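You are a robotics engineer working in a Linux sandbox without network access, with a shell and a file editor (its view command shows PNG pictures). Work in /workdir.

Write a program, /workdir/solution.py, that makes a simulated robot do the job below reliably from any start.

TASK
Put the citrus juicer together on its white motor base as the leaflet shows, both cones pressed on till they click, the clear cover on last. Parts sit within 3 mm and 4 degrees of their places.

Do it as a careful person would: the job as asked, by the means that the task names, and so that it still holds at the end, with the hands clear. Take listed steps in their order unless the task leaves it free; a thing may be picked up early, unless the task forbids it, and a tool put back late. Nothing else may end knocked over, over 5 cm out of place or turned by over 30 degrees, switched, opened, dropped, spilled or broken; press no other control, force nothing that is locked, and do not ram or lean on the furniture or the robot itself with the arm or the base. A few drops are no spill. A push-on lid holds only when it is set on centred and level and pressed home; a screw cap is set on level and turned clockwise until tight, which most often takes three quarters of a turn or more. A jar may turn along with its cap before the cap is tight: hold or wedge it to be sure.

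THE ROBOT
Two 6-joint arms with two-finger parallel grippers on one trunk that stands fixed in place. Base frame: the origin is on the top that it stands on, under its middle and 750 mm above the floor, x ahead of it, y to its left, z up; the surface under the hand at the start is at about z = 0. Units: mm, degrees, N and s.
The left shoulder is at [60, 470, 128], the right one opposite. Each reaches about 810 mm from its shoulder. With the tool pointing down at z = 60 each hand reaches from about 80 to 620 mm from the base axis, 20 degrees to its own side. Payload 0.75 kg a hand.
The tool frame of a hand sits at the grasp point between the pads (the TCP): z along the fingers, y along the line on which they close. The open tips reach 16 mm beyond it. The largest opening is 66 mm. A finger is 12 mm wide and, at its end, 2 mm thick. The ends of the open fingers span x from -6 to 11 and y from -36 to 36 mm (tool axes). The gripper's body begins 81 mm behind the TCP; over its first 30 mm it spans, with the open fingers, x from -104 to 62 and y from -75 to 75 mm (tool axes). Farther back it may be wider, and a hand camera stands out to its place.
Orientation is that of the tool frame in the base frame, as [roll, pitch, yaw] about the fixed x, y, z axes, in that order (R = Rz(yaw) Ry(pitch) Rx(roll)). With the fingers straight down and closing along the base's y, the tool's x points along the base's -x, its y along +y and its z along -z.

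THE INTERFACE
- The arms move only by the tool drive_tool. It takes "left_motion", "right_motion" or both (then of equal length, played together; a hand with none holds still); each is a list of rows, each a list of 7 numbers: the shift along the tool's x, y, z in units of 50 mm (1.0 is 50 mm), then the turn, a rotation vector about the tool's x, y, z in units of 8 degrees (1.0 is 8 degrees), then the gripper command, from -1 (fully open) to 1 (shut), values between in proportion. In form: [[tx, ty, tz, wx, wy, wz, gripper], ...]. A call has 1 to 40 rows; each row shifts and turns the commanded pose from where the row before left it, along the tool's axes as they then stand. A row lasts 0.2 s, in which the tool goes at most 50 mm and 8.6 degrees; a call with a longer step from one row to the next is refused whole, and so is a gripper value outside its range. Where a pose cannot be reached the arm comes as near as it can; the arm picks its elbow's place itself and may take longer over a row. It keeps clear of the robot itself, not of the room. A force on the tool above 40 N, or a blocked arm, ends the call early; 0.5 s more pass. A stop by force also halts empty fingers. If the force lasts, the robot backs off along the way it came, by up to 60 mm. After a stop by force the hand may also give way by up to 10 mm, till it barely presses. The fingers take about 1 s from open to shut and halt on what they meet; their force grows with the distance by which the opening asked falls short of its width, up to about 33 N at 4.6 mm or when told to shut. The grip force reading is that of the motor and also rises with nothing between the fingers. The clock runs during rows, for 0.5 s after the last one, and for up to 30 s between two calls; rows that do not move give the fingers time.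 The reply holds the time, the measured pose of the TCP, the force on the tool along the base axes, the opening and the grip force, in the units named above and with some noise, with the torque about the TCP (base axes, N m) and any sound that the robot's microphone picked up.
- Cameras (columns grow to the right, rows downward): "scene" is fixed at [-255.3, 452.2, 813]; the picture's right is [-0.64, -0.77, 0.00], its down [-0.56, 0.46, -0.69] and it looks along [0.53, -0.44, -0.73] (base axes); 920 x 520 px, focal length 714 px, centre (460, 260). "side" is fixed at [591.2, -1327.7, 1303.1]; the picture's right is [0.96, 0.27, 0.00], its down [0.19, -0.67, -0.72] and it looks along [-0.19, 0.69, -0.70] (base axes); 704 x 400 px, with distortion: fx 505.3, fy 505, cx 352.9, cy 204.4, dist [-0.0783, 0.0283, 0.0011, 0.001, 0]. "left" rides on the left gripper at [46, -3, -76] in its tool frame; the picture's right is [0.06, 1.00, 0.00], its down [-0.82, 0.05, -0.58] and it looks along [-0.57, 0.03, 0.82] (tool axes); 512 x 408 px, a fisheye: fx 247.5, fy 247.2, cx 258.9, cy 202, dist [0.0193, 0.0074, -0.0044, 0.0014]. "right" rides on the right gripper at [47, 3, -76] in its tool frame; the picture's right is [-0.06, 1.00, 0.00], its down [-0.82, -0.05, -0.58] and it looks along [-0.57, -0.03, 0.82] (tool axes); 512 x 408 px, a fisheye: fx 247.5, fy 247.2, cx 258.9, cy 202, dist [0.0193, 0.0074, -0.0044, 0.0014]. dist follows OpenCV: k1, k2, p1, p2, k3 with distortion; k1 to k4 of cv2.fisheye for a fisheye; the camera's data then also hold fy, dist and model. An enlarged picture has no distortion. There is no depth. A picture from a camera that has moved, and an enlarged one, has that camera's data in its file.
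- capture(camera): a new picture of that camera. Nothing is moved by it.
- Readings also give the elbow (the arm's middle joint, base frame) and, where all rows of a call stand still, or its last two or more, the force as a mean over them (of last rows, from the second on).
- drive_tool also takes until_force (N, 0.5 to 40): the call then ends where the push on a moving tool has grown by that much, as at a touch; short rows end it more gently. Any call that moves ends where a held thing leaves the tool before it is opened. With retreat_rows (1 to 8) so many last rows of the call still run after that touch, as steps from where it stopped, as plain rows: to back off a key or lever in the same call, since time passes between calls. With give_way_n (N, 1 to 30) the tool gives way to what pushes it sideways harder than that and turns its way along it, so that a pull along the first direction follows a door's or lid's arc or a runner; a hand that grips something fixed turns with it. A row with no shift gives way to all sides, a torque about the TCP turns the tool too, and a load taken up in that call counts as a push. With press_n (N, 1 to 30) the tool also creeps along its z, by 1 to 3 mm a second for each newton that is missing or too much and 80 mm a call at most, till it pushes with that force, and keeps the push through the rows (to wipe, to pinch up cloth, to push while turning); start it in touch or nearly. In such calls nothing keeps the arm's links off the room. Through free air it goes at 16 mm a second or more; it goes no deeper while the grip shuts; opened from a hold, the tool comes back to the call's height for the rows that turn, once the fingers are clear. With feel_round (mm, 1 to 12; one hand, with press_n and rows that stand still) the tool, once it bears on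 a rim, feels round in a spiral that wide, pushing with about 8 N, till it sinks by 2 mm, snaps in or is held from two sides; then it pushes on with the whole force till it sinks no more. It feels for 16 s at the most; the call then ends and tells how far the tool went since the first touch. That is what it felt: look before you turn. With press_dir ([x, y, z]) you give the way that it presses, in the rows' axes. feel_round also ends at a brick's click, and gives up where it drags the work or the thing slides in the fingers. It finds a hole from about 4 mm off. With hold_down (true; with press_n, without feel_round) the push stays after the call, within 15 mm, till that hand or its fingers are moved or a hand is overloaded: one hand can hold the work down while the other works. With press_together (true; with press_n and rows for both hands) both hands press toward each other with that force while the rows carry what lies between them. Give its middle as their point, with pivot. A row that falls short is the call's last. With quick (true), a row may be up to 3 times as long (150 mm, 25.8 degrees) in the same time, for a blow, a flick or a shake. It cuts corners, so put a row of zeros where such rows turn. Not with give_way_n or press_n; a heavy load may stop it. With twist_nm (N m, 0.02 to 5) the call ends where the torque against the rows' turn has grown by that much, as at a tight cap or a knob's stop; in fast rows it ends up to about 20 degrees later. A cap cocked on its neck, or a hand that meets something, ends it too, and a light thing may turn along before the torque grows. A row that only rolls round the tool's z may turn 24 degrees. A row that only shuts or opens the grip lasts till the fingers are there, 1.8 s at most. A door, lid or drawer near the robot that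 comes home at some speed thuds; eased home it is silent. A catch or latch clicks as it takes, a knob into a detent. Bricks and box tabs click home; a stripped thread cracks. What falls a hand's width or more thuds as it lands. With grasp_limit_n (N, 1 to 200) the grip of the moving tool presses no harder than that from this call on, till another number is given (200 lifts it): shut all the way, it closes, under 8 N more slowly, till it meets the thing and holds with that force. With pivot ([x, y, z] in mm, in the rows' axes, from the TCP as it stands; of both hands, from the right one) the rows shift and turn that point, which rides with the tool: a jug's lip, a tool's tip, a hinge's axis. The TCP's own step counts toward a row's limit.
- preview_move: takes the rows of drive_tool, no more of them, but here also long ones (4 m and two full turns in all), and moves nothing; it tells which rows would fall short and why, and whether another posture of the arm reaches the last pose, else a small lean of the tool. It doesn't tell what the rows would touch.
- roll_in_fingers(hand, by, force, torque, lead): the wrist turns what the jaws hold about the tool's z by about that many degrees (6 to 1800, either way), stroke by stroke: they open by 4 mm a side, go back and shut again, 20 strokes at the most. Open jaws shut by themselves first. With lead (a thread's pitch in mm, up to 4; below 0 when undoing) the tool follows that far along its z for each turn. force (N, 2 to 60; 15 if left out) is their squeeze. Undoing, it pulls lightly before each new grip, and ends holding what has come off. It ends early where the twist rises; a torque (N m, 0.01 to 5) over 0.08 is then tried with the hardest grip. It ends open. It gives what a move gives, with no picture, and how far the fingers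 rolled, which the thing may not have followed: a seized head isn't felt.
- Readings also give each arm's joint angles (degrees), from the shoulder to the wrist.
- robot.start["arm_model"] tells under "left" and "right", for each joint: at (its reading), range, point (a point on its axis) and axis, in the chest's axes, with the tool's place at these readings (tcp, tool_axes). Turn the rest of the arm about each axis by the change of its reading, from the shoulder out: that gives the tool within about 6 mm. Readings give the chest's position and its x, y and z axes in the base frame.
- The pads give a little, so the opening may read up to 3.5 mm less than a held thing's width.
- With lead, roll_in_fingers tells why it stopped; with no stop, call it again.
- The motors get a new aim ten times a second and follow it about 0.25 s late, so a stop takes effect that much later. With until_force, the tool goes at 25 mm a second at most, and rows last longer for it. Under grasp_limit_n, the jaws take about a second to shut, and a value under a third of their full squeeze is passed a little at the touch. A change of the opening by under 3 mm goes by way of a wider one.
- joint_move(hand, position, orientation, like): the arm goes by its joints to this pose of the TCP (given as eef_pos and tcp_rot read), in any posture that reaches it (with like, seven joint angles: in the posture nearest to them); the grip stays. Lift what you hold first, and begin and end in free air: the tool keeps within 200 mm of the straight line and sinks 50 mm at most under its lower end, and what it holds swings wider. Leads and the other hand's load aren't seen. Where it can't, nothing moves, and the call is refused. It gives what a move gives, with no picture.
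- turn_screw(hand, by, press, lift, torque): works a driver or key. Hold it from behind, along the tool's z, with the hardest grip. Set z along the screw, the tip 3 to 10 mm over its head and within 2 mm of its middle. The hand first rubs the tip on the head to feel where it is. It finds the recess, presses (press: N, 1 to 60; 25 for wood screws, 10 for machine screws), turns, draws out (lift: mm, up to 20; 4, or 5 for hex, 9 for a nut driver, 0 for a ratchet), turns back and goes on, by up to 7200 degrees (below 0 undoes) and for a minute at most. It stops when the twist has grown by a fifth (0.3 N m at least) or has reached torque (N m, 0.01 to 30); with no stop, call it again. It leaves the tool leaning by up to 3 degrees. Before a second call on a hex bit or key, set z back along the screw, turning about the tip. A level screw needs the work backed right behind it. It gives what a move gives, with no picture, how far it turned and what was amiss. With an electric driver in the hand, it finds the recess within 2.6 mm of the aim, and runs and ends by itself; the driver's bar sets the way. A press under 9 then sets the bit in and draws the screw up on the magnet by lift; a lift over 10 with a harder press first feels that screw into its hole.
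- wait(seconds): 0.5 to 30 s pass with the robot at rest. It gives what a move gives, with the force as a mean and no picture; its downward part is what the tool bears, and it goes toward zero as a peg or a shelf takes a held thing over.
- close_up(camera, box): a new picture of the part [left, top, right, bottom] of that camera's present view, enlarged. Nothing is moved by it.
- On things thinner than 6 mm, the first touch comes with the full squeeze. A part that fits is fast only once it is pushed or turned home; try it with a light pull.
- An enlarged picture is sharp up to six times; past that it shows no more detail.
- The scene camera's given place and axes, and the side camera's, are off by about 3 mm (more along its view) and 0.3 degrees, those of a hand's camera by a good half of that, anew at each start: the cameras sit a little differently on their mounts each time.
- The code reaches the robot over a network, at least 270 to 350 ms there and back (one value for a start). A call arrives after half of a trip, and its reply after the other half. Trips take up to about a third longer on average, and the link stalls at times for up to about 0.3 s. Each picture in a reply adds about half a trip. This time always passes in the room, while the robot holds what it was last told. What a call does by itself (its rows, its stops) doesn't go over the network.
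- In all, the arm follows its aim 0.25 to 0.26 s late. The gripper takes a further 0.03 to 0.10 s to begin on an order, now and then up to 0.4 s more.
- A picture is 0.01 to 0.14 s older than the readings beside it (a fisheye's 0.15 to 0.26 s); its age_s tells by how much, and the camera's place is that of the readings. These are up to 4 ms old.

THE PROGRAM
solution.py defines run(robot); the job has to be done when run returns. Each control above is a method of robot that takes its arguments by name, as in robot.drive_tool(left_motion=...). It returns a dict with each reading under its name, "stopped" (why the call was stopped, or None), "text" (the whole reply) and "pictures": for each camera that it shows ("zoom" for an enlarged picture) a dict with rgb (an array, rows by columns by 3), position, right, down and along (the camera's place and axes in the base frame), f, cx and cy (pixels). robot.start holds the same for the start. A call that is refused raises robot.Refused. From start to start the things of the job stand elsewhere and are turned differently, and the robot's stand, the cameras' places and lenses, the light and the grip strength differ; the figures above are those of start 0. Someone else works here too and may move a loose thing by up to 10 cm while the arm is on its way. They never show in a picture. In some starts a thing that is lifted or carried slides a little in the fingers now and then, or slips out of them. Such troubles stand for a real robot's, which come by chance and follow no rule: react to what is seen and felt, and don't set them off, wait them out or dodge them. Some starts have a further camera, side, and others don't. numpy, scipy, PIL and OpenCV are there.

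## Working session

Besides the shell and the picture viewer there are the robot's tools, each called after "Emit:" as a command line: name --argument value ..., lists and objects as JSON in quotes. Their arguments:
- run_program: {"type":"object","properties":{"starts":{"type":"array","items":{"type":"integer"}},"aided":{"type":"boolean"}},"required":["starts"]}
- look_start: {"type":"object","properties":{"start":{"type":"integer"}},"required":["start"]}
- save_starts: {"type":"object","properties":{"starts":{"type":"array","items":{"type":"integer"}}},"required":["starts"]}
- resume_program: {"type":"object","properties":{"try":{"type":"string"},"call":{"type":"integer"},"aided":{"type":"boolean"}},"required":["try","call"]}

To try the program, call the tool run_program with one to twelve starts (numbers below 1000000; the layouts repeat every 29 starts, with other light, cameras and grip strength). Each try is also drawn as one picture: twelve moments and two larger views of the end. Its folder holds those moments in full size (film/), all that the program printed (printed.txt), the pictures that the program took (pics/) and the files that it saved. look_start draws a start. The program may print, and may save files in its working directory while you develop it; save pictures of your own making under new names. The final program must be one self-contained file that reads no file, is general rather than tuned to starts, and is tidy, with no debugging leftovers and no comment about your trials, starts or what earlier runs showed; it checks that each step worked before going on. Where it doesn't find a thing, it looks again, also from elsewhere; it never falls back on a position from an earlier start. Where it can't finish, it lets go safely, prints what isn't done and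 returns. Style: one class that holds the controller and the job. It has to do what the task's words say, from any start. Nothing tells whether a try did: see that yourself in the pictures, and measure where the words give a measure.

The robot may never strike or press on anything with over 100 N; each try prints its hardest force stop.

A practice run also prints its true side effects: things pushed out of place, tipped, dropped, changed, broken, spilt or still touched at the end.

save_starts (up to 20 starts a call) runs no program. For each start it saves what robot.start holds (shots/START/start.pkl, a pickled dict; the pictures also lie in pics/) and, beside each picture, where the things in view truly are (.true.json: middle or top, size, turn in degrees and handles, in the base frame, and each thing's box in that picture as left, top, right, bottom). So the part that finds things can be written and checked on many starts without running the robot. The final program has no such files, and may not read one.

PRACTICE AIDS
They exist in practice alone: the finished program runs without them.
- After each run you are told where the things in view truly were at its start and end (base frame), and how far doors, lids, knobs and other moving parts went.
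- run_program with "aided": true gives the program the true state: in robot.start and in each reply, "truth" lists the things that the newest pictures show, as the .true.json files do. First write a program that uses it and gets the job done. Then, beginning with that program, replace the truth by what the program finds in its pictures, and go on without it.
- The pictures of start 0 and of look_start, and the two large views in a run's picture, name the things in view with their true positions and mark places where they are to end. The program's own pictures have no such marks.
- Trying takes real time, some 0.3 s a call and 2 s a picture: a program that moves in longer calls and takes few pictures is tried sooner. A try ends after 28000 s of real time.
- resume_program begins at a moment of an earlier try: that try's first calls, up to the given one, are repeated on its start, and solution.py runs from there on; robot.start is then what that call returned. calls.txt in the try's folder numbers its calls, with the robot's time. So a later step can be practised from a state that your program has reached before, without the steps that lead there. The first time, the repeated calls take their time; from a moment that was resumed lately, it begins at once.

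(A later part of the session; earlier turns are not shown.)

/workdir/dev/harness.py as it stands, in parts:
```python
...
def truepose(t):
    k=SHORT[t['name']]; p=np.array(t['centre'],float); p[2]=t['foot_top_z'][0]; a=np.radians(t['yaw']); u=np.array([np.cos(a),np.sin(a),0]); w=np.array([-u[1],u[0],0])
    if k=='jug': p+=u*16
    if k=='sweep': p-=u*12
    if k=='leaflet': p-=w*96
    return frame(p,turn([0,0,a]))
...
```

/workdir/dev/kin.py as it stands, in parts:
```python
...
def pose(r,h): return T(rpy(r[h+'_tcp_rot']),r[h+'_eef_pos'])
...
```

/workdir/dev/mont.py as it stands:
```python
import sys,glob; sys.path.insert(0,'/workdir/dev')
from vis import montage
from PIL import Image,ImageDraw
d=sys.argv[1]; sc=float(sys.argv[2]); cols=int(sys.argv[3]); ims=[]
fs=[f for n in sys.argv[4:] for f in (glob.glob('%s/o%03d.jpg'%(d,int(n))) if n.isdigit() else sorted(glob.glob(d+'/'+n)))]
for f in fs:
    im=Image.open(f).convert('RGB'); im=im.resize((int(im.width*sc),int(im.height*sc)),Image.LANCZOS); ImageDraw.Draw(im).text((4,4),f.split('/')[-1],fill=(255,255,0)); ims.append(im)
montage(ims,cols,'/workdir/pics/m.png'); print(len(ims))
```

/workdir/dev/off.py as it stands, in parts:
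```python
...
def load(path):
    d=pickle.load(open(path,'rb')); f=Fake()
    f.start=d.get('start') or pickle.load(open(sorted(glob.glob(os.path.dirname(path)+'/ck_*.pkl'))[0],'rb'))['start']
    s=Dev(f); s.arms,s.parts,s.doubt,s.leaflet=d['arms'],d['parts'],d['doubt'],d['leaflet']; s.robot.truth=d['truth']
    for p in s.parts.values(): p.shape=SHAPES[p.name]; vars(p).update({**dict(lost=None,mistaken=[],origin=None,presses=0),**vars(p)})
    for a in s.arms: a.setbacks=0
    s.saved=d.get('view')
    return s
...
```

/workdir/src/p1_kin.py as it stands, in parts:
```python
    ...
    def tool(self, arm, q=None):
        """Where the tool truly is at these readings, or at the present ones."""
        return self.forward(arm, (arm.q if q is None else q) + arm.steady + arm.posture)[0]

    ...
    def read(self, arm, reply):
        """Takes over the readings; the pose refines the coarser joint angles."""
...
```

```bash
cd /workdir; for r in runs/031_*; do echo $r; awk '/plan sweep/{f=1} /DONE sweep/{print;f=0} f' $r/log.txt | grep -E "plan|gauge|gate|release|DONE" | cut -c1-175; done; grep -h "placing cost" runs/031_*/log.txt | awk '{printf "%s ", $5}'
```

```text
runs/031_start57
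[170 352s] plan sweep left lean 17 cost 0.5 q [ 23.9  22.6 101.9  17.4  44.7 -61.6] 0.5s
[185 386s]   gauge sweep True share 0.88 n 143 change(tool) [ 0.2  0.3 -0.6 -0.1 -2.6 -0.2] opening 20.8 err [-1.9  2.8  1. ] tilt 2.3/0 yaw 1
[187 396s]   gauge sweep True share 0.78 n 127 change(tool) [ 0.1  0.1 -0.1 -0.6  1.2  0.3] opening 20.7 err [0.1 0.5 2.5] tilt 1.4/3 yaw -0
[198 434s]   gauge sweep True share 0.88 n 144 change(tool) [-0.  -0.1  0.1  0.6 -0.8  0. ] opening 20.7 err [-0.7 -0.1  2.2] tilt 1.1/2 yaw 1
[206 448s]   gate 135 calls 7 [218.3 -76.  130.4]
[220 467s]   gate 122 calls 14 [220.2 -75.6 116.9]
[226 474s]   gauge sweep True share 0.84 n 116 change(tool) [ 0.   0.  -0.  -0.2  0.1  0. ] opening 20.7 err [-0.2 -0.3  0.2] tilt 1.7/0 yaw 1
[226 474s]   release sweep [-0.5  0.1  0.2]
[231 483s] DONE sweep est [ -1.    1.3 103.7] true [ -2.1   1.6 104. ] 0
runs/031_start58
[168 322s] plan sweep left lean 17 cost 0.7 q [ 26.2  17.9 109.9  15.2  38.4 -49.2] 0.9s
[182 353s]   gauge sweep True share 0.88 n 145 change(tool) [ 3.3 -0.5 -1.2  0.4 -2.8 -0.4] opening 20.9 err [-4.5  0.7  1.5] tilt 2.4/1 yaw -0
[184 364s]   gauge sweep True share 0.90 n 147 change(tool) [ 0.2  0.  -0.3 -0.3  0.1 -0.2] opening 20.8 err [-2.7  0.1  2.8] tilt 0.2/3 yaw 1
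[195 401s]   gauge sweep True share 0.85 n 139 change(tool) [ 0.1  0.  -0.   0.1  0.  -0. ] opening 20.8 err [-2.8  0.   2.2] tilt 0.4/3 yaw -0
[204 414s]   gate 135 calls 8 [207.6 -49.4 132. ]
[208 420s]   gate 122 calls 4 [207.6 -49.2 116.4]
[215 427s]   gauge sweep True share 0.85 n 112 change(tool) [ 0.   0.  -0.  -0.3 -0.4  0.1] opening 20.9 err [-2.8 -0.2 -0. ] tilt 2.2/0 yaw -0
[215 427s]   release sweep [ 0.3  0.1 -0. ]
[220 436s] DONE sweep est [ -1.1   1.  103.6] true [ -1.1   2.6 104. ] 0
runs/031_start61
[186 360s] plan sweep left lean -20 cost 2.2 q [ 77.9  -2.2 139.9  -5.4  59.1 -15.8] 0.8s
[199 394s]   gauge sweep True share 0.92 n 91 change(tool) [ 0.2  0.3  0.6 -0.1 -0.3  0.3] opening 20.1 err [-7.5  0.2  0.4] tilt 0.7/0 yaw 1
[202 408s]   gauge sweep True share 0.86 n 85 change(tool) [-0.4 -0.1  0.2 -0.1 -0.2  0.2] opening 20.0 err [-0.3  2.2  0.6] tilt 0.3/0 yaw 1
[213 443s]   gauge sweep True share 0.94 n 93 change(tool) [-0.2  0.1  0.3 -0.3  0.2  0.3] opening 20.0 err [-0.3  2.4  0.6] tilt 0.9/1 yaw 1
[216 449s]   gate 135 calls 2 [225.3 -34.  131.5]
[220 455s]   gate 122 calls 4 [224.6 -33.6 117.4]
[227 464s]   gauge sweep True share 0.93 n 86 change(tool) [ 0.1 -0.1  0.2 -0.1  0.2  0.3] opening 20.0 err [-0.8  2.4 -1.1] tilt 0.3/0 yaw 1
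[227 464s]   release sweep [-0.4  0.5 -0.1]
[232 470s] DONE sweep est [ -0.9  -0.3 103.7] true [  0.4   1.  104. ] 0
runs/031_start62
[186 352s] plan sweep left lean 0 cost 0.1 q [ 36.5   9.6 120.3  -2.8  51.1 -34.4] 1.3s
[199 385s]   gauge sweep True share 0.99 n 86 change(tool) [ 0.3 -0.6  0.2  0.  -1.1 -0.3] opening 19.8 err [ 2.9 -0.7 -0.6] tilt 1.2/0 yaw 0
[201 394s]   gauge sweep True share 0.97 n 84 change(tool) [-0.  -0.1 -0.   0.4 -0.   0.3] opening 19.8 err [ 4.9 -1.9  2.9] tilt 0.5/2 yaw 1
[212 428s]   gauge sweep True share 0.97 n 83 change(tool) [ 0.4 -0.1  0.3 -0.1 -0.2  3.5] opening 20.0 err [ 4.5 -1.4  2.3] tilt 0.1/2 yaw 1
[220 440s]   gate 135 calls 7 [174.4  18.5 129.7]
[225 448s]   gate 122 calls 5 [175.1  18.6 116. ]
[233 457s]   gauge sweep True share 0.91 n 69 change(tool) [ 0.1  0.   0.2  0.4 -0.3  0.9] opening 19.7 err [ 4.1 -1.2  0.3] tilt 0.5/1 yaw -0
[233 457s]   release sweep [1.1 0.  0.3]
[238 464s] DONE sweep est [  0.4   0.3 104. ] true [ -0.6  -0.3 104. ] 0
runs/031_start63
[148 297s] plan sweep left lean -10 cost 2.0 q [ 58.3  -4.1 139.4  10.9  51.6  42.5] 0.9s
[161 327s]   gauge sweep True share 0.99 n 98 change(tool) [ 2.7  0.5  0.7 -0.7 -1.   2.1] opening 19.6 err [-0.5 -0.4  0.3] tilt 1.4/1 yaw 0
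[163 335s]   gauge sweep True share 0.94 n 94 change(tool) [ 0.1 -0.1 -0.2  0.1  0.3  0.1] opening 19.6 err [0.1 0.4 1.6] tilt 0.3/1 yaw 1
[174 370s]   gauge sweep True share 0.97 n 96 change(tool) [-0.1  0.1 -0.1 -0.3  0.3  0.5] opening 19.6 err [-0.3  0.6  0.6] tilt 0.7/1 yaw 0
[187 388s]   gate 135 calls 12 [198.4 -55.8 130.9]
[194 397s]   gate 122 calls 7 [198.7 -55.7 118.5]
[204 409s]   gauge sweep True share 0.95 n 88 change(tool) [ 0.1  0.   0.3 -0.1 -0.2  0.7] opening 19.6 err [ 0.1 -0.1  0.2] tilt 0.7/1 yaw 0
[204 409s]   release sweep [ 0.5 -0.2  0.2]
[209 416s] DONE sweep est [  0.9   0.1 103.9] true [  0.6   1.9 104. ] 0
runs/031_start64
[191 392s] plan sweep left lean 17 cost 0.3 q [ 31.5   4.9 130.1  11.8  31.7 -34.3] 1.0s
[204 423s]   gauge sweep True share 0.86 n 134 change(tool) [ 0.2 -0.3  0.1  0.  -1.8  0.6] opening 20.7 err [ 8.2 -1.  -0. ] tilt 1.6/0 yaw 0
[206 434s]   gauge sweep True share 0.89 n 150 change(tool) [ 2.2  0.1 -2.  -1.5 -3.5 -5.2] opening 19.5 err [ 7.2 -1.4 -0.3] tilt 3.5/1 yaw -0
[217 470s]   gauge sweep True share 0.86 n 138 change(tool) [ 0.   0.  -0.2 -0.  -0.2 -0.2] opening 19.5 err [ 6.6 -1.6  1.6] tilt 0.2/3 yaw -0
[224 482s]   gate 135 calls 6 [244.4 -55.7 129.5]
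[230 491s]   gate 122 calls 6 [244.  -57.2 117.3]
[241 504s]   gauge sweep True share 0.88 n 121 change(tool) [-0.  -0.1  0.2  0.2 -0.6 -0.3] opening 19.4 err [ 7.8 -0.4  0.4] tilt 1.2/0 yaw 1
[241 504s]   release sweep [-0.3  0.5  0.4]
[246 513s] DONE sweep est [  0.1   0.8 103.8] true [ -1.    1.2 104. ] 0
0.0 0.02 0.01 0.0 0.0 0.0 0.0 0.0 0.0 0.0 0.03 0.0 0.0 0.0 0.0 0.0 0.0 0.0 0.0 0.0 0.0 0.02 1.37 0.61 0.0 0.0 0.0 0.0 0.0 0.0 0.0 1.17 0.0 123.44 0.27 0.33 0.0 0.0 0.0 0.0 0.0 0.2 0.01 1.06 0.9 0.0 0.0 0.0 0.0 0.0 0.0 0.01 0.01 1.28 0.14 0.0 0.0 0.0 0.22 
```

```bash
cd /workdir; for r in runs/031_start{62,58}; do echo $r; awk '/plan cover/{f=1} f' $r/log.txt | grep -E "plan|gauge|gate|release|DONE|TROUBLE|measure (cover|base|strainer)" | cut -c1-175; done
```

```text
runs/031_start62
[359 712s] plan cover right lean 17 cost 1.5 q [  19.1  -13.8  136.    11.5   70.6 -138. ] 1.5s
[363 733s]   r measure cover share 1.00 n 85 seen 0.8 surp 1.2 OK shift [-0.4 -0.1 -0.7 -0.2 -0.2 -0.4] err [ 4.5 -1.9 -0.1] tilt 0.0/0
[365 736s]   r measure cover share 1.00 n 138 seen 0.8 surp 1.3 OK shift [-0.7  0.5 -0.4 -0.2  0.  -0. ] err [ 4.4 -1.5 -0.1] tilt 0.0/0
[370 744s]   r measure cover share 1.00 n 153 seen 0.7 surp 1.0 OK shift [-0.3  0.1  0.3 -0.1  0.2 -0.1] err [ 4.3 -1.5 -0. ] tilt 0.0/0
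[373 749s]   gauge cover True share 1.00 n 105 change(tool) [-5.5 -1.   0.9  0.2 -3.8 -0.2] opening 22.0 err [1.8 2.2 4. ] tilt 3.6/4
[375 758s]   gauge cover True share 1.00 n 113 change(tool) [ 0.1  0.  -0.1 -0.1  0.   0. ] opening 22.0 err [ 5.6 -0.   0.4] tilt 0.3/0
[376 758s]   r measure strainer share 0.81 n 162 seen 0.8 surp 0.4 OK shift [ 0.1 -0.3  0.1 -0.1 -0.   0. ] err [ 4.1 -1.  -0.2] tilt 0.0/0
[384 773s]   gate 122 calls 8 [175.9  19.4 115.9]
[385 773s]   gauge cover True share 0.96 n 108 change(tool) [ 0. -0. -0.  0.  0. -0.] opening 22.0 err [ 5.9  0.3 -0.1] tilt 0.1/0
[385 773s]   release cover [-0.2  0.   0.2]
[389 780s]   r measure strainer share 0.72 n 170 seen 0.8 surp 0.5 OK shift [ 0.1 -0.3  0.1 -0.1 -0.  -0. ] err [ 4.1 -0.2 -0.2] tilt 0.0/0
[389 780s]   r measure cover share 0.97 n 140 seen 0.8 surp 0.9 OK shift [-0.8 -1.  -0.6 -0.2  0.  -0. ] err [ 5.3  0.5 -0.7] tilt 0.1/0
[390 780s]   r measure cover share 0.97 n 140 seen 0.8 surp 0.3 OK shift [-0.1 -0.1 -0.1 -0.1  0.   0. ] err [ 5.3  0.5 -0.8] tilt 0.1/0
[392 786s]   r measure base share 0.91 n 158 seen 1.0 surp 0.8 OK shift [ 0.8  0.1  0.5  0.2 -0.1 -0.1] err [ 3.5 -0.7  0. ] tilt 0.1/0
[392 786s]   r measure strainer share 0.84 n 292 seen 1.0 surp 1.5 OK shift [-0.9 -0.5 -0.5 -0.1 -0.   0.1] err [ 4.  -0.2 -0.2] tilt 0.0/0
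[392 786s]   r measure cover share 0.69 n 162 seen 1.0 surp 2.0 OK shift [-0.8 -1.6  0.3 -0.3  0.1  2.8] err [ 4.7 -0.6 -0.3] tilt 0.0/0
[392 786s] TROUBLE the cover sits off centre
[392 786s] plan cover left lean 10 cost 0.0 q [77.  14.7 76.4 -3.2 79.7  3. ] 0.7s
[395 800s]   l measure strainer share 0.82 n 155 seen 0.9 surp 0.5 OK shift [ 0.1  0.3 -0.1  0.1  0.   0. ] err [ 4.2  0.  -0.2] tilt 0.0/0
[395 800s]   l measure cover share 0.89 n 96 seen 0.9 surp 2.0 OK shift [ 0.3  0.9 -0.7  0.2  0.2 -0.5] err [ 4.9 -0.2 -0.3] tilt 0.0/0
[397 804s]   l measure cover share 0.92 n 130 seen 0.9 surp 1.1 OK shift [ 0.  -0.3 -0.4  0.1  0.2  0.1] err [ 4.9 -0.3 -0.4] tilt 0.0/0
[403 812s]   l measure strainer share 0.78 n 208 seen 0.8 surp 1.1 OK shift [-0.2 -0.4  0.3  0.   0.2 -0.1] err [ 4.1 -0.2 -0.2] tilt 0.0/0
[403 812s]   l measure cover share 0.91 n 138 seen 0.8 surp 1.1 OK shift [ 0.3 -0.2 -0.1  0.1  0.2  0.1] err [ 5.  -0.3 -0.4] tilt 0.0/0
[405 817s]   gauge cover True share 0.92 n 107 change(tool) [-0.   0.9  0.1  0.1  0.  -0. ] opening 22.4 err [ 5.8 -0.1 -0.4] tilt 0.1/0
[410 823s]   gauge cover True share 0.92 n 108 change(tool) [ 0.  0. -0.  0.  0. -0.] opening 22.4 err [ 5.2 -0.1  0.8] tilt 0.3/1
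[411 823s]   gauge cover True share 0.92 n 108 change(tool) [ 0.  0.  0. -0.  0.  0.] opening 22.4 err [ 5.2 -0.1  0.8] tilt 0.3/1
[415 829s]   gauge cover True share 0.97 n 113 change(tool) [ 0.1  0.  -0.  -0.   0.1  0. ] opening 22.4 err [ 5.8 -0.   0.2] tilt 0.1/0
[415 829s]   release cover [-1.5  1.   0.5]
[419 837s]   l measure strainer share 0.85 n 224 seen 0.9 surp 1.9 OK shift [0.1 1.3 0.2 0.1 0.1 0. ] err [ 4.1 -1.6 -0.2] tilt 0.0/0
[419 837s]   l measure cover share 0.98 n 144 seen 0.9 surp 0.7 OK shift [-0.5 -0.8 -0.5 -0.   0.2 -0. ] err [ 4.4 -0.7 -0.6] tilt 0.2/0
[420 837s]   l measure cover share 0.98 n 144 seen 0.9 surp 0.3 OK shift [-0.  -0.1 -0.1 -0.   0.   0. ] err [ 4.4 -0.7 -0.7] tilt 0.2/0
[422 843s]   l measure base share 0.95 n 169 seen 1.0 surp 0.7 OK shift [-0.5  0.4 -0.4 -0.1  0.2  0.2] err [4.4 0.1 0. ] tilt 0.1/0
[422 843s]   l measure strainer share 0.83 n 295 seen 1.0 surp 1.5 OK shift [ 0.2  0.7 -0.5 -0.1  0.1  0.2] err [ 4.4 -1.3 -0.2] tilt 0.0/0
[422 843s]   l measure cover share 0.70 n 164 seen 1.0 surp 2.4 OK shift [-0.6  1.9  0.5  0.2  0.3 -4.2] err [ 4.   0.6 -0.3] tilt 0.0/0
[422 843s] TROUBLE the cover sits off centre
[422 843s] plan cover left lean 10 cost 0.0 q [76.6 14.  77.6 -2.6 79.5  0.3] 0.9s
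[424 851s]   l measure strainer share 0.88 n 154 seen 1.0 surp 0.4 OK shift [ 0.   0.1  0.2  0.1  0.  -0. ] err [ 4.5 -1.4 -0.2] tilt 0.0/0
[424 851s]   l measure cover share 1.00 n 95 seen 0.9 surp 1.2 OK shift [ 0.2 -0.2 -0.3  0.3  0.1  0.2] err [ 4.1  0.5 -0.3] tilt 0.0/0
[426 855s]   l measure cover share 0.96 n 138 seen 0.9 surp 1.9 OK shift [ 0.1 -1.2 -0.4  0.1  0.1  0.5] err [ 4.1  0.2 -0.3] tilt 0.1/0
[431 863s]   l measure strainer share 0.75 n 205 seen 0.8 surp 1.3 OK shift [-0.4  0.5  0.3  0.1  0.2 -0. ] err [ 4.4 -1.3 -0.2] tilt 0.0/0
[431 863s]   l measure cover share 0.98 n 148 seen 0.8 surp 1.9 OK shift [ 0.3 -0.7  0.   0.1  0.1  0.4] err [ 4.3 -0.  -0.3] tilt 0.1/0
[433 867s]   gauge cover True share 0.97 n 112 change(tool) [-0.6  1.   0.1  0.  -0.  -0. ] opening 22.0 err [ 5.3 -0.4 -0.3] tilt 0.1/0
[438 873s]   gauge cover True share 0.96 n 108 change(tool) [ 0.1 -0.1 -0.   0.1  0.1 -0. ] opening 22.0 err [ 5.1 -0.2  0.6] tilt 0.1/0
[439 873s]   gauge cover True share 0.96 n 108 change(tool) [-0. -0. -0.  0. -0. -0.] opening 22.0 err [ 5.1 -0.2  0.6] tilt 0.1/0
[442 878s]   gauge cover True share 0.92 n 104 change(tool) [-0.2  0.   0.  -0.  -0.1  0. ] opening 22.0 err [ 5.3 -0.8 -0. ] tilt 0.2/0
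[442 878s]   release cover [-0.2 -0.5  0.3]
[446 884s]   l measure strainer share 0.85 n 225 seen 0.9 surp 1.0 OK shift [ 0.6 -0.   0.2  0.   0.1  0. ] err [ 4.6 -0.3 -0.2] tilt 0.0/0
[446 884s]   l measure cover share 0.90 n 135 seen 0.9 surp 0.8 OK shift [-0.2 -0.5 -0.7  0.   0.2  0. ] err [ 5.1 -1.2 -0.8] tilt 0.2/0
[447 884s]   l measure cover share 0.90 n 134 seen 0.9 surp 0.5 OK shift [ 0.1 -0.2 -0.3 -0.  -0.   0.1] err [ 5.1 -1.3 -0.9] tilt 0.1/0
[449 890s]   l measure base share 0.97 n 171 seen 1.0 surp 0.7 OK shift [-0.4  0.3 -0.5 -0.1  0.2  0.1] err [ 4.5 -0.3  0.1] tilt 0.1/0
[449 890s]   l measure strainer share 0.83 n 296 seen 1.0 surp 1.0 OK shift [ 0.4 -0.1 -0.3 -0.1  0.1  0.1] err [ 4.9 -0.3 -0.2] tilt 0.0/0
[449 890s]   l measure cover share 0.76 n 147 seen 1.0 surp 1.4 OK shift [ 0.3 -0.7 -0.5 -0.1  0.1  1.8] err [ 5.3 -1.6 -0.4] tilt 0.0/0
[449 890s] DONE cover est [ -0.2  -1.2 115.5] true [ -1.   0. 116.] 0
runs/031_start58
[305 617s] plan cover right lean 10 cost 0.0 q [  8.7   0.5 119.    0.3  49.4  -8.4] 0.7s
[308 630s]   r measure cover share 1.00 n 94 seen 0.9 surp 2.1 OK shift [-2.6  0.3 -0.9 -0.2  0.1  0.6] err [-2.3 -0.4 -0. ] tilt 0.0/0
[310 634s]   r measure cover share 1.00 n 147 seen 1.0 surp 1.4 OK shift [-0.9  0.5 -0.1 -0.2 -0.1  0.1] err [-2.8  0.  -0. ] tilt 0.0/0
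[316 642s]   r measure cover share 1.00 n 159 seen 0.8 surp 1.4 OK shift [-0.   0.2  0.5 -0.2 -0.3  2.4] err [-3.   0.2  0. ] tilt 0.0/0
[320 648s]   gauge cover True share 1.00 n 118 change(tool) [-0.4  0.5 -0.3  0.2 -0.3 -0. ] opening 22.0 err [-3.1 -0.1  0.6] tilt 0.1/0
[322 657s]   gauge cover True share 0.99 n 116 change(tool) [0. 0. 0. 0. 0. 0.] opening 22.0 err [-2.4  0.7  1.1] tilt 0.4/1
[323 657s]   r measure strainer share 0.88 n 195 seen 1.0 surp 0.5 OK shift [ 0.   0.3  0.3 -0.  -0.1 -0. ] err [-3.9  1.5 -0.2] tilt 0.0/0
[333 674s]   gate 122 calls 10 [209.  -48.6 117.9]
[336 676s]   gauge cover True share 0.91 n 104 change(tool) [ 1.  -0.  -0.2 -0.   0.7  0. ] opening 22.0 err [-2.7  0.7  0. ] tilt 0.2/0
[336 676s]   release cover [-0.6 -0.8  0.3]
[340 682s]   r measure strainer share 0.66 n 175 seen 1.0 surp 1.3 NO shift [-1.2 -0.   0.3 -0.  -0.   0. ] err [-2.9  1.5 -0.2] tilt 0.0/0
[340 682s]   r measure cover share 0.87 n 139 seen 1.0 surp 0.9 OK shift [-1.3  0.1 -0.4 -0.2  0.   0.5] err [-3.7  1.8 -0.5] tilt 0.2/0
[341 682s]   r measure cover share 0.87 n 139 seen 1.0 surp 0.2 OK shift [-0.   0.1 -0.  -0.   0.   0.3] err [-3.7  1.8 -0.6] tilt 0.2/0
[343 688s]   r measure base share 0.79 n 139 seen 1.0 surp 1.2 OK shift [ 0.9 -1.2  0.2  0.1 -0.2 -3.2] err [-3.6  1.7  0. ] tilt 0.0/0
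[343 688s]   r measure strainer share 0.69 n 244 seen 1.0 surp 2.3 OK shift [-1.7 -0.   0.7  0.1 -0.1  0. ] err [-3.7  1.2 -0.2] tilt 0.0/0
[343 688s]   r measure cover share 0.61 n 142 seen 1.0 surp 0.9 NO shift [ 0.2  0.6 -0.1  0.1 -0.2 -0.5] err [-3.7  1.8 -0.3] tilt 0.0/0
[343 688s] TROUBLE the cover sits off centre
[343 688s] plan cover right lean 10 cost 0.0 q [71.  10.5 82.7 -0.3 75.8 -6.6] 0.8s
[345 697s]   r measure strainer share 0.67 n 118 seen 1.0 surp 0.4 NO shift [-0.3  0.   0.1 -0.   0.   0. ] err [-3.7  1.2 -0.2] tilt 0.0/0
[345 697s]   r measure cover share 0.98 n 102 seen 0.9 surp 1.1 OK shift [-0.4 -0.9 -0.4 -0.3  0.1 -0.2] err [-3.9  1.4 -0.3] tilt 0.0/0
[347 702s]   r measure cover share 0.94 n 136 seen 0.9 surp 1.1 OK shift [ 0.   0.7 -0.2 -0.2 -0.   0. ] err [-3.9  1.7 -0.3] tilt 0.0/0
[354 711s]   r measure strainer share 0.63 n 173 seen 0.9 surp 0.9 NO shift [-0.2  0.3  0.4 -0.  -0.1 -0. ] err [-3.7  1.3 -0.2] tilt 0.0/0
[354 711s]   r measure cover share 0.93 n 146 seen 0.8 surp 0.6 OK shift [ 0.   0.2  0.1 -0.1  0.   0. ] err [-3.9  1.8 -0.3] tilt 0.0/0
[356 715s]   gauge cover True share 0.91 n 106 change(tool) [ 0.3 -1.5 -0.4  0.2 -0.  -0.1] opening 21.9 err [-2.5  1.  -0. ] tilt 0.2/0
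[362 722s]   gauge cover True share 0.87 n 104 change(tool) [-0.2  0.   0.  -0.1 -0.2  0. ] opening 21.9 err [-2.6  0.5  0.1] tilt 0.2/0
[363 722s]   gauge cover True share 0.87 n 103 change(tool) [ 0.  0. -0. -0.  0.  0.] opening 21.9 err [-2.6  0.5  0.1] tilt 0.2/0
[367 732s]   gauge cover True share 0.87 n 104 change(tool) [-0.3 -0.   0.1  0.  -0.3 -0. ] opening 21.9 err [-2.3  0.5 -0.1] tilt 0.3/0
[367 732s]   release cover [-0.1  0.2  0.2]
[371 739s]   r measure strainer share 0.67 n 180 seen 1.0 surp 0.9 NO shift [-0.2 -0.3  0.4  0.  -0.  -0. ] err [-3.7  1.3 -0.2] tilt 0.0/0
[371 739s]   r measure cover share 0.85 n 131 seen 1.0 surp 1.0 OK shift [-1.4  0.8 -0.3 -0.2  0.   0. ] err [-3.4  1.2 -0.5] tilt 0.2/0
[372 739s]   r measure cover share 0.86 n 134 seen 1.0 surp 0.3 OK shift [-0.1  0.2 -0.1  0.   0.   0.1] err [-3.4  1.3 -0.5] tilt 0.2/0
[374 746s]   r measure base share 0.77 n 137 seen 1.0 surp 1.3 OK shift [-0.3 -0.6  0.4 -0.1 -0.2  0.4] err [-3.2  1.1  0.1] tilt 0.0/0
[374 746s]   r measure strainer share 0.69 n 239 seen 1.0 surp 0.9 OK shift [-0.2 -0.2  0.4  0.  -0.2  0.1] err [-3.8  1.  -0.2] tilt 0.0/0
[374 746s]   r measure cover share 0.61 n 139 seen 1.0 surp 1.0 NO shift [ 0.1  0.8 -0.2  0.1 -0.2 -0.1] err [-3.4  1.3 -0.3] tilt 0.0/0
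[374 746s] DONE cover est [ -1.2   1.3 115.7] true [ -1.   1. 116.] 0
```

```bash
cd /workdir/dev; cat > t_cov.py <<'E'
from off import *
import re
rows=[]
for f in sorted(glob.glob('/workdir/runs/0[23]*/log.txt')):
    if os.path.basename(os.path.dirname(f))[:3] not in('020','026','029','030','031')+tuple(sys.argv[1:]): continue
    L=open(f).read().split('\n'); d=os.path.dirname(f)
    for i,l in enumerate(L):
        if 'release cover' in l:
            g=[x for x in L[:i] if 'gauge cover' in x][-1]; n=int(g[1:].split()[0])
            S=pickle.load(open(d+'/v%03d.pkl'%n,'rb')); s=load(d+'/v%03d.pkl'%n); arm=[a for a in s.arms if a.held][0]
            T={k:truepose(t)[:3,3] for k,t in S['truth'].items()}
            ec=np.array([float(x) for x in re.search(r'err \[(.*?)\]',g).group(1).split()])
            eb=s.parts['base'].pose[:3,3]-T['base']; es=s.parts['strainer'].pose[:3,3]-T['strainer']
            R=s.tool(arm)[:3,:3]; y=R[:,1]; x=np.cross(y,-UP)
            m=[x_ for x_ in L[i:] if 'measure cover' in x_][0]; n2=int(m[1:].split()[0]); T2={k:truepose(t)[:3,3] for k,t in pickle.load(open(d+'/v%03d.pkl'%n2,'rb'))['truth'].items()}
            print(d[-11:],arm.name[0],'cover-base err',(ec-eb)[:2],'in tool',np.array([(ec-eb)@x,(ec-eb)@y]),'strainer-base err',(es-eb)[:2],'true held',(T['cover']-T['base'])[:2],'after',(T2['cover']-T2['base'])[:2],'strainer',(T2['strainer']-T2['base'])[:2])
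            rows.append([arm.name=='left',*(ec-eb)[:2],(ec-eb)@x,(ec-eb)@y,*(T2['cover']-T2['base'])[:2]])
r=np.array(rows)
for k in (0,1): print(k,r[r[:,0]==k].mean(0),r[r[:,0]==k].std(0))
E
python3 t_cov.py
```

```text
020_start40 r cover-base err [0.2 1.5] in tool [-1.5  0.2] strainer-base err [-0.2 -0.5] true held [-1. -2.] after [-1. -2.] strainer [-1.  0.]
020_start41 r cover-base err [0.3 0.1] in tool [-0.2 -0.3] strainer-base err [-0.1  0.9] true held [-1.  1.] after [-1.  1.] strainer [0. 1.]
020_start45 r cover-base err [1.4 0.4] in tool [-0.7 -1.2] strainer-base err [0.3 0.6] true held [-1.  0.] after [-1.  0.] strainer [0. 0.]
020_start46 r cover-base err [2.  0.7] in tool [-1.6 -1.4] strainer-base err [0.7 0. ] true held [-3.  0.] after [-3.  0.] strainer [-2.  1.]
020_start47 r cover-base err [-0.4  2.7] in tool [-2.5  1.2] strainer-base err [0.3 0.2] true held [ 0. -2.] after [ 0. -2.] strainer [0. 0.]
020_start49 r cover-base err [-0.7  1.5] in tool [-1.   1.4] strainer-base err [-0.9  1.3] true held [ 1. -2.] after [ 0. -2.] strainer [ 1. -1.]
020_start50 r cover-base err [0.8 0.7] in tool [-1.  -0.4] strainer-base err [ 0.3 -0.3] true held [-1.  0.] after [-1.  0.] strainer [-2.  1.]
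026_start46 r cover-base err [2.  0.7] in tool [-1.6 -1.4] strainer-base err [0.7 0.5] true held [-2. -1.] after [-2. -1.] strainer [-1.  0.]
026_start51 r cover-base err [-0.6 -0.3] in tool [ 0.7 -0.1] strainer-base err [-0.5  1.1] true held [1. 0.] after [1. 0.] strainer [0. 0.]
029_start56 r cover-base err [-1.2  1.3] in tool [-1.   1.5] strainer-base err [-1.1 -0.7] true held [ 1. -1.] after [-1.  0.] strainer [1. 0.]
029_start57 r cover-base err [0.9 0.9] in tool [-1.1 -0.6] strainer-base err [0.2 0.6] true held [-2. -2.] after [-2. -2.] strainer [-2.  0.]
029_start57 r cover-base err [1.6 0.8] in tool [-1.2 -1.3] strainer-base err [-1.   0.1] true held [ 0. -2.] after [ 0. -2.] strainer [-1.  0.]
029_start58 r cover-base err [1.1 0.4] in tool [-0.7 -1. ] strainer-base err [0.5 0.9] true held [-1.  0.] after [-1.  0.] strainer [-1.  1.]
029_start59 r cover-base err [0.3 1.6] in tool [-1.6  0.1] strainer-base err [0.7 0.9] true held [ 0. -2.] after [ 0. -2.] strainer [ 0. -2.]
029_start59 l cover-base err [ 0.2 -0.5] in tool [-0.5  0.1] strainer-base err [ 0.2 -0.9] true held [0. 1.] after [0. 1.] strainer [0. 0.]
029_start60 r cover-base err [-0.8  0.5] in tool [-0.2  0.9] strainer-base err [-0.1  1.4] true held [ 0. -1.] after [ 0. -1.] strainer [0. 0.]
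029_start61 r cover-base err [-1.1  0.6] in tool [-0.3  1.2] strainer-base err [-0.1  0. ] true held [ 2. -1.] after [ 2. -1.] strainer [1. 0.]
029_start61 r cover-base err [-0.6  0.8] in tool [-0.6  0.7] strainer-base err [-0.4  0.6] true held [ 0. -2.] after [ 1. -2.] strainer [ 1. -1.]
029_start61 r cover-base err [-1.9  0.1] in tool [0.4 1.8] strainer-base err [-1.2 -0.8] true held [3. 1.] after [4. 0.] strainer [2. 0.]
029_start61 r cover-base err [-1.4  1.4] in tool [-0.9  1.7] strainer-base err [ 0.4 -0.4] true held [1. 0.] after [1. 0.] strainer [1. 0.]
029_start62 r cover-base err [2.  0.5] in tool [-1.  -1.8] strainer-base err [1.  0.2] true held [-2. -1.] after [-2. -1.] strainer [-1. -1.]
029_start63 r cover-base err [-0.3 -1. ] in tool [1. 0.] strainer-base err [0.5 0.1] true held [0. 1.] after [0. 1.] strainer [0. 1.]
029_start65 r cover-base err [-0.3 -0.3] in tool [0.4 0.1] strainer-base err [-0.5  0.5] true held [1. 1.] after [-2.  2.] strainer [-1.  1.]
029_start65 r cover-base err [ 0.6 -0.1] in tool [-0.  -0.6] strainer-base err [-0.5 -0.7] true held [-1.  0.] after [-1.  0.] strainer [-1.  1.]
029_start66 r cover-base err [-0.9  0.7] in tool [-0.5  1.1] strainer-base err [ 0.5 -0. ] true held [ 1. -1.] after [ 1. -1.] strainer [1. 0.]
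029_start67 r cover-base err [-0.1  0.6] in tool [0.4 0.5] strainer-base err [ 0.6 -0.3] true held [ 1. -1.] after [ 0. -1.] strainer [0. 0.]
030_start57 r cover-base err [ 1.2 -1.9] in tool [ 1.6 -1.7] strainer-base err [ 1. -2.] true held [-1.  2.] after [-1.  2.] strainer [-1.  2.]
030_start57 r cover-base err [ 2.1 -0.4] in tool [-0.2 -2.2] strainer-base err [0.3 0.6] true held [-2.  1.] after [-2.  1.] strainer [-1.  1.]
030_start66 r cover-base err [-1.1  2.7] in tool [-1.9  2.2] strainer-base err [-1.  1.] true held [ 2. -1.] after [ 2. -2.] strainer [ 2. -1.]
031_start57 r cover-base err [ 1.7 -0.6] in tool [ 0.2 -1.8] strainer-base err [1.  0.1] true held [-2.  0.] after [-2.  0.] strainer [-1.  0.]
031_start58 r cover-base err [ 1.4 -1.8] in tool [ 1.3 -1.8] strainer-base err [ 1.2 -1. ] true held [-2.  1.] after [-2.  0.] strainer [-1.  1.]
031_start58 r cover-base err [ 0.9 -0.8] in tool [ 0.5 -1.1] strainer-base err [-0.5 -0. ] true held [-1.  1.] after [-1.  1.] strainer [-1.  1.]
031_start61 r cover-base err [-1.5  0.6] in tool [-0.2  1.6] strainer-base err [-0.6  0.2] true held [ 1. -1.] after [ 1. -1.] strainer [1. 0.]
031_start62 r cover-base err [2.8 1. ] in tool [-1.7 -2.4] strainer-base err [2.  0.7] true held [-3. -1.] after [-3. -2.] strainer [-1. -1.]
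031_start62 l cover-base err [1.4 0. ] in tool [-0.4  1.4] strainer-base err [-0.3 -2.2] true held [-3.  1.] after [-2.  1.] strainer [-1.  1.]
031_start62 l cover-base err [ 0.8 -0.5] in tool [-0.7  0.6] strainer-base err [-0.1  0.1] true held [-1.  0.] after [-1.  0.] strainer [-1.  0.]
031_start63 r cover-base err [-0.3 -2.1] in tool [ 2.2 -0.3] strainer-base err [ 0.1 -1.1] true held [0. 2.] after [0. 2.] strainer [0. 1.]
031_start63 r cover-base err [-0.4 -0.9] in tool [1.  0.1] strainer-base err [-0.4 -0.4] true held [0. 1.] after [0. 1.] strainer [0. 1.]
031_start64 r cover-base err [2.  0.8] in tool [-1.7 -1.3] strainer-base err [0.6 0.3] true held [-2. -1.] after [-2. -1.] strainer [-1.  0.]
0 [ 0.   0.3  0.4 -0.4 -0.2 -0.5 -0.4] [0.  1.2 1.1 1.1 1.3 1.5 1.2]
1 [ 1.   0.8 -0.3 -0.5  0.7 -1.   0.7] [0.  0.5 0.2 0.1 0.5 0.8 0.5]
```

```bash
cd /workdir; python3 dev/mont.py runs/031_start62 0.9 3 375 376 385 389 392 403 2>&1 | tail -1
```

```text
6
```

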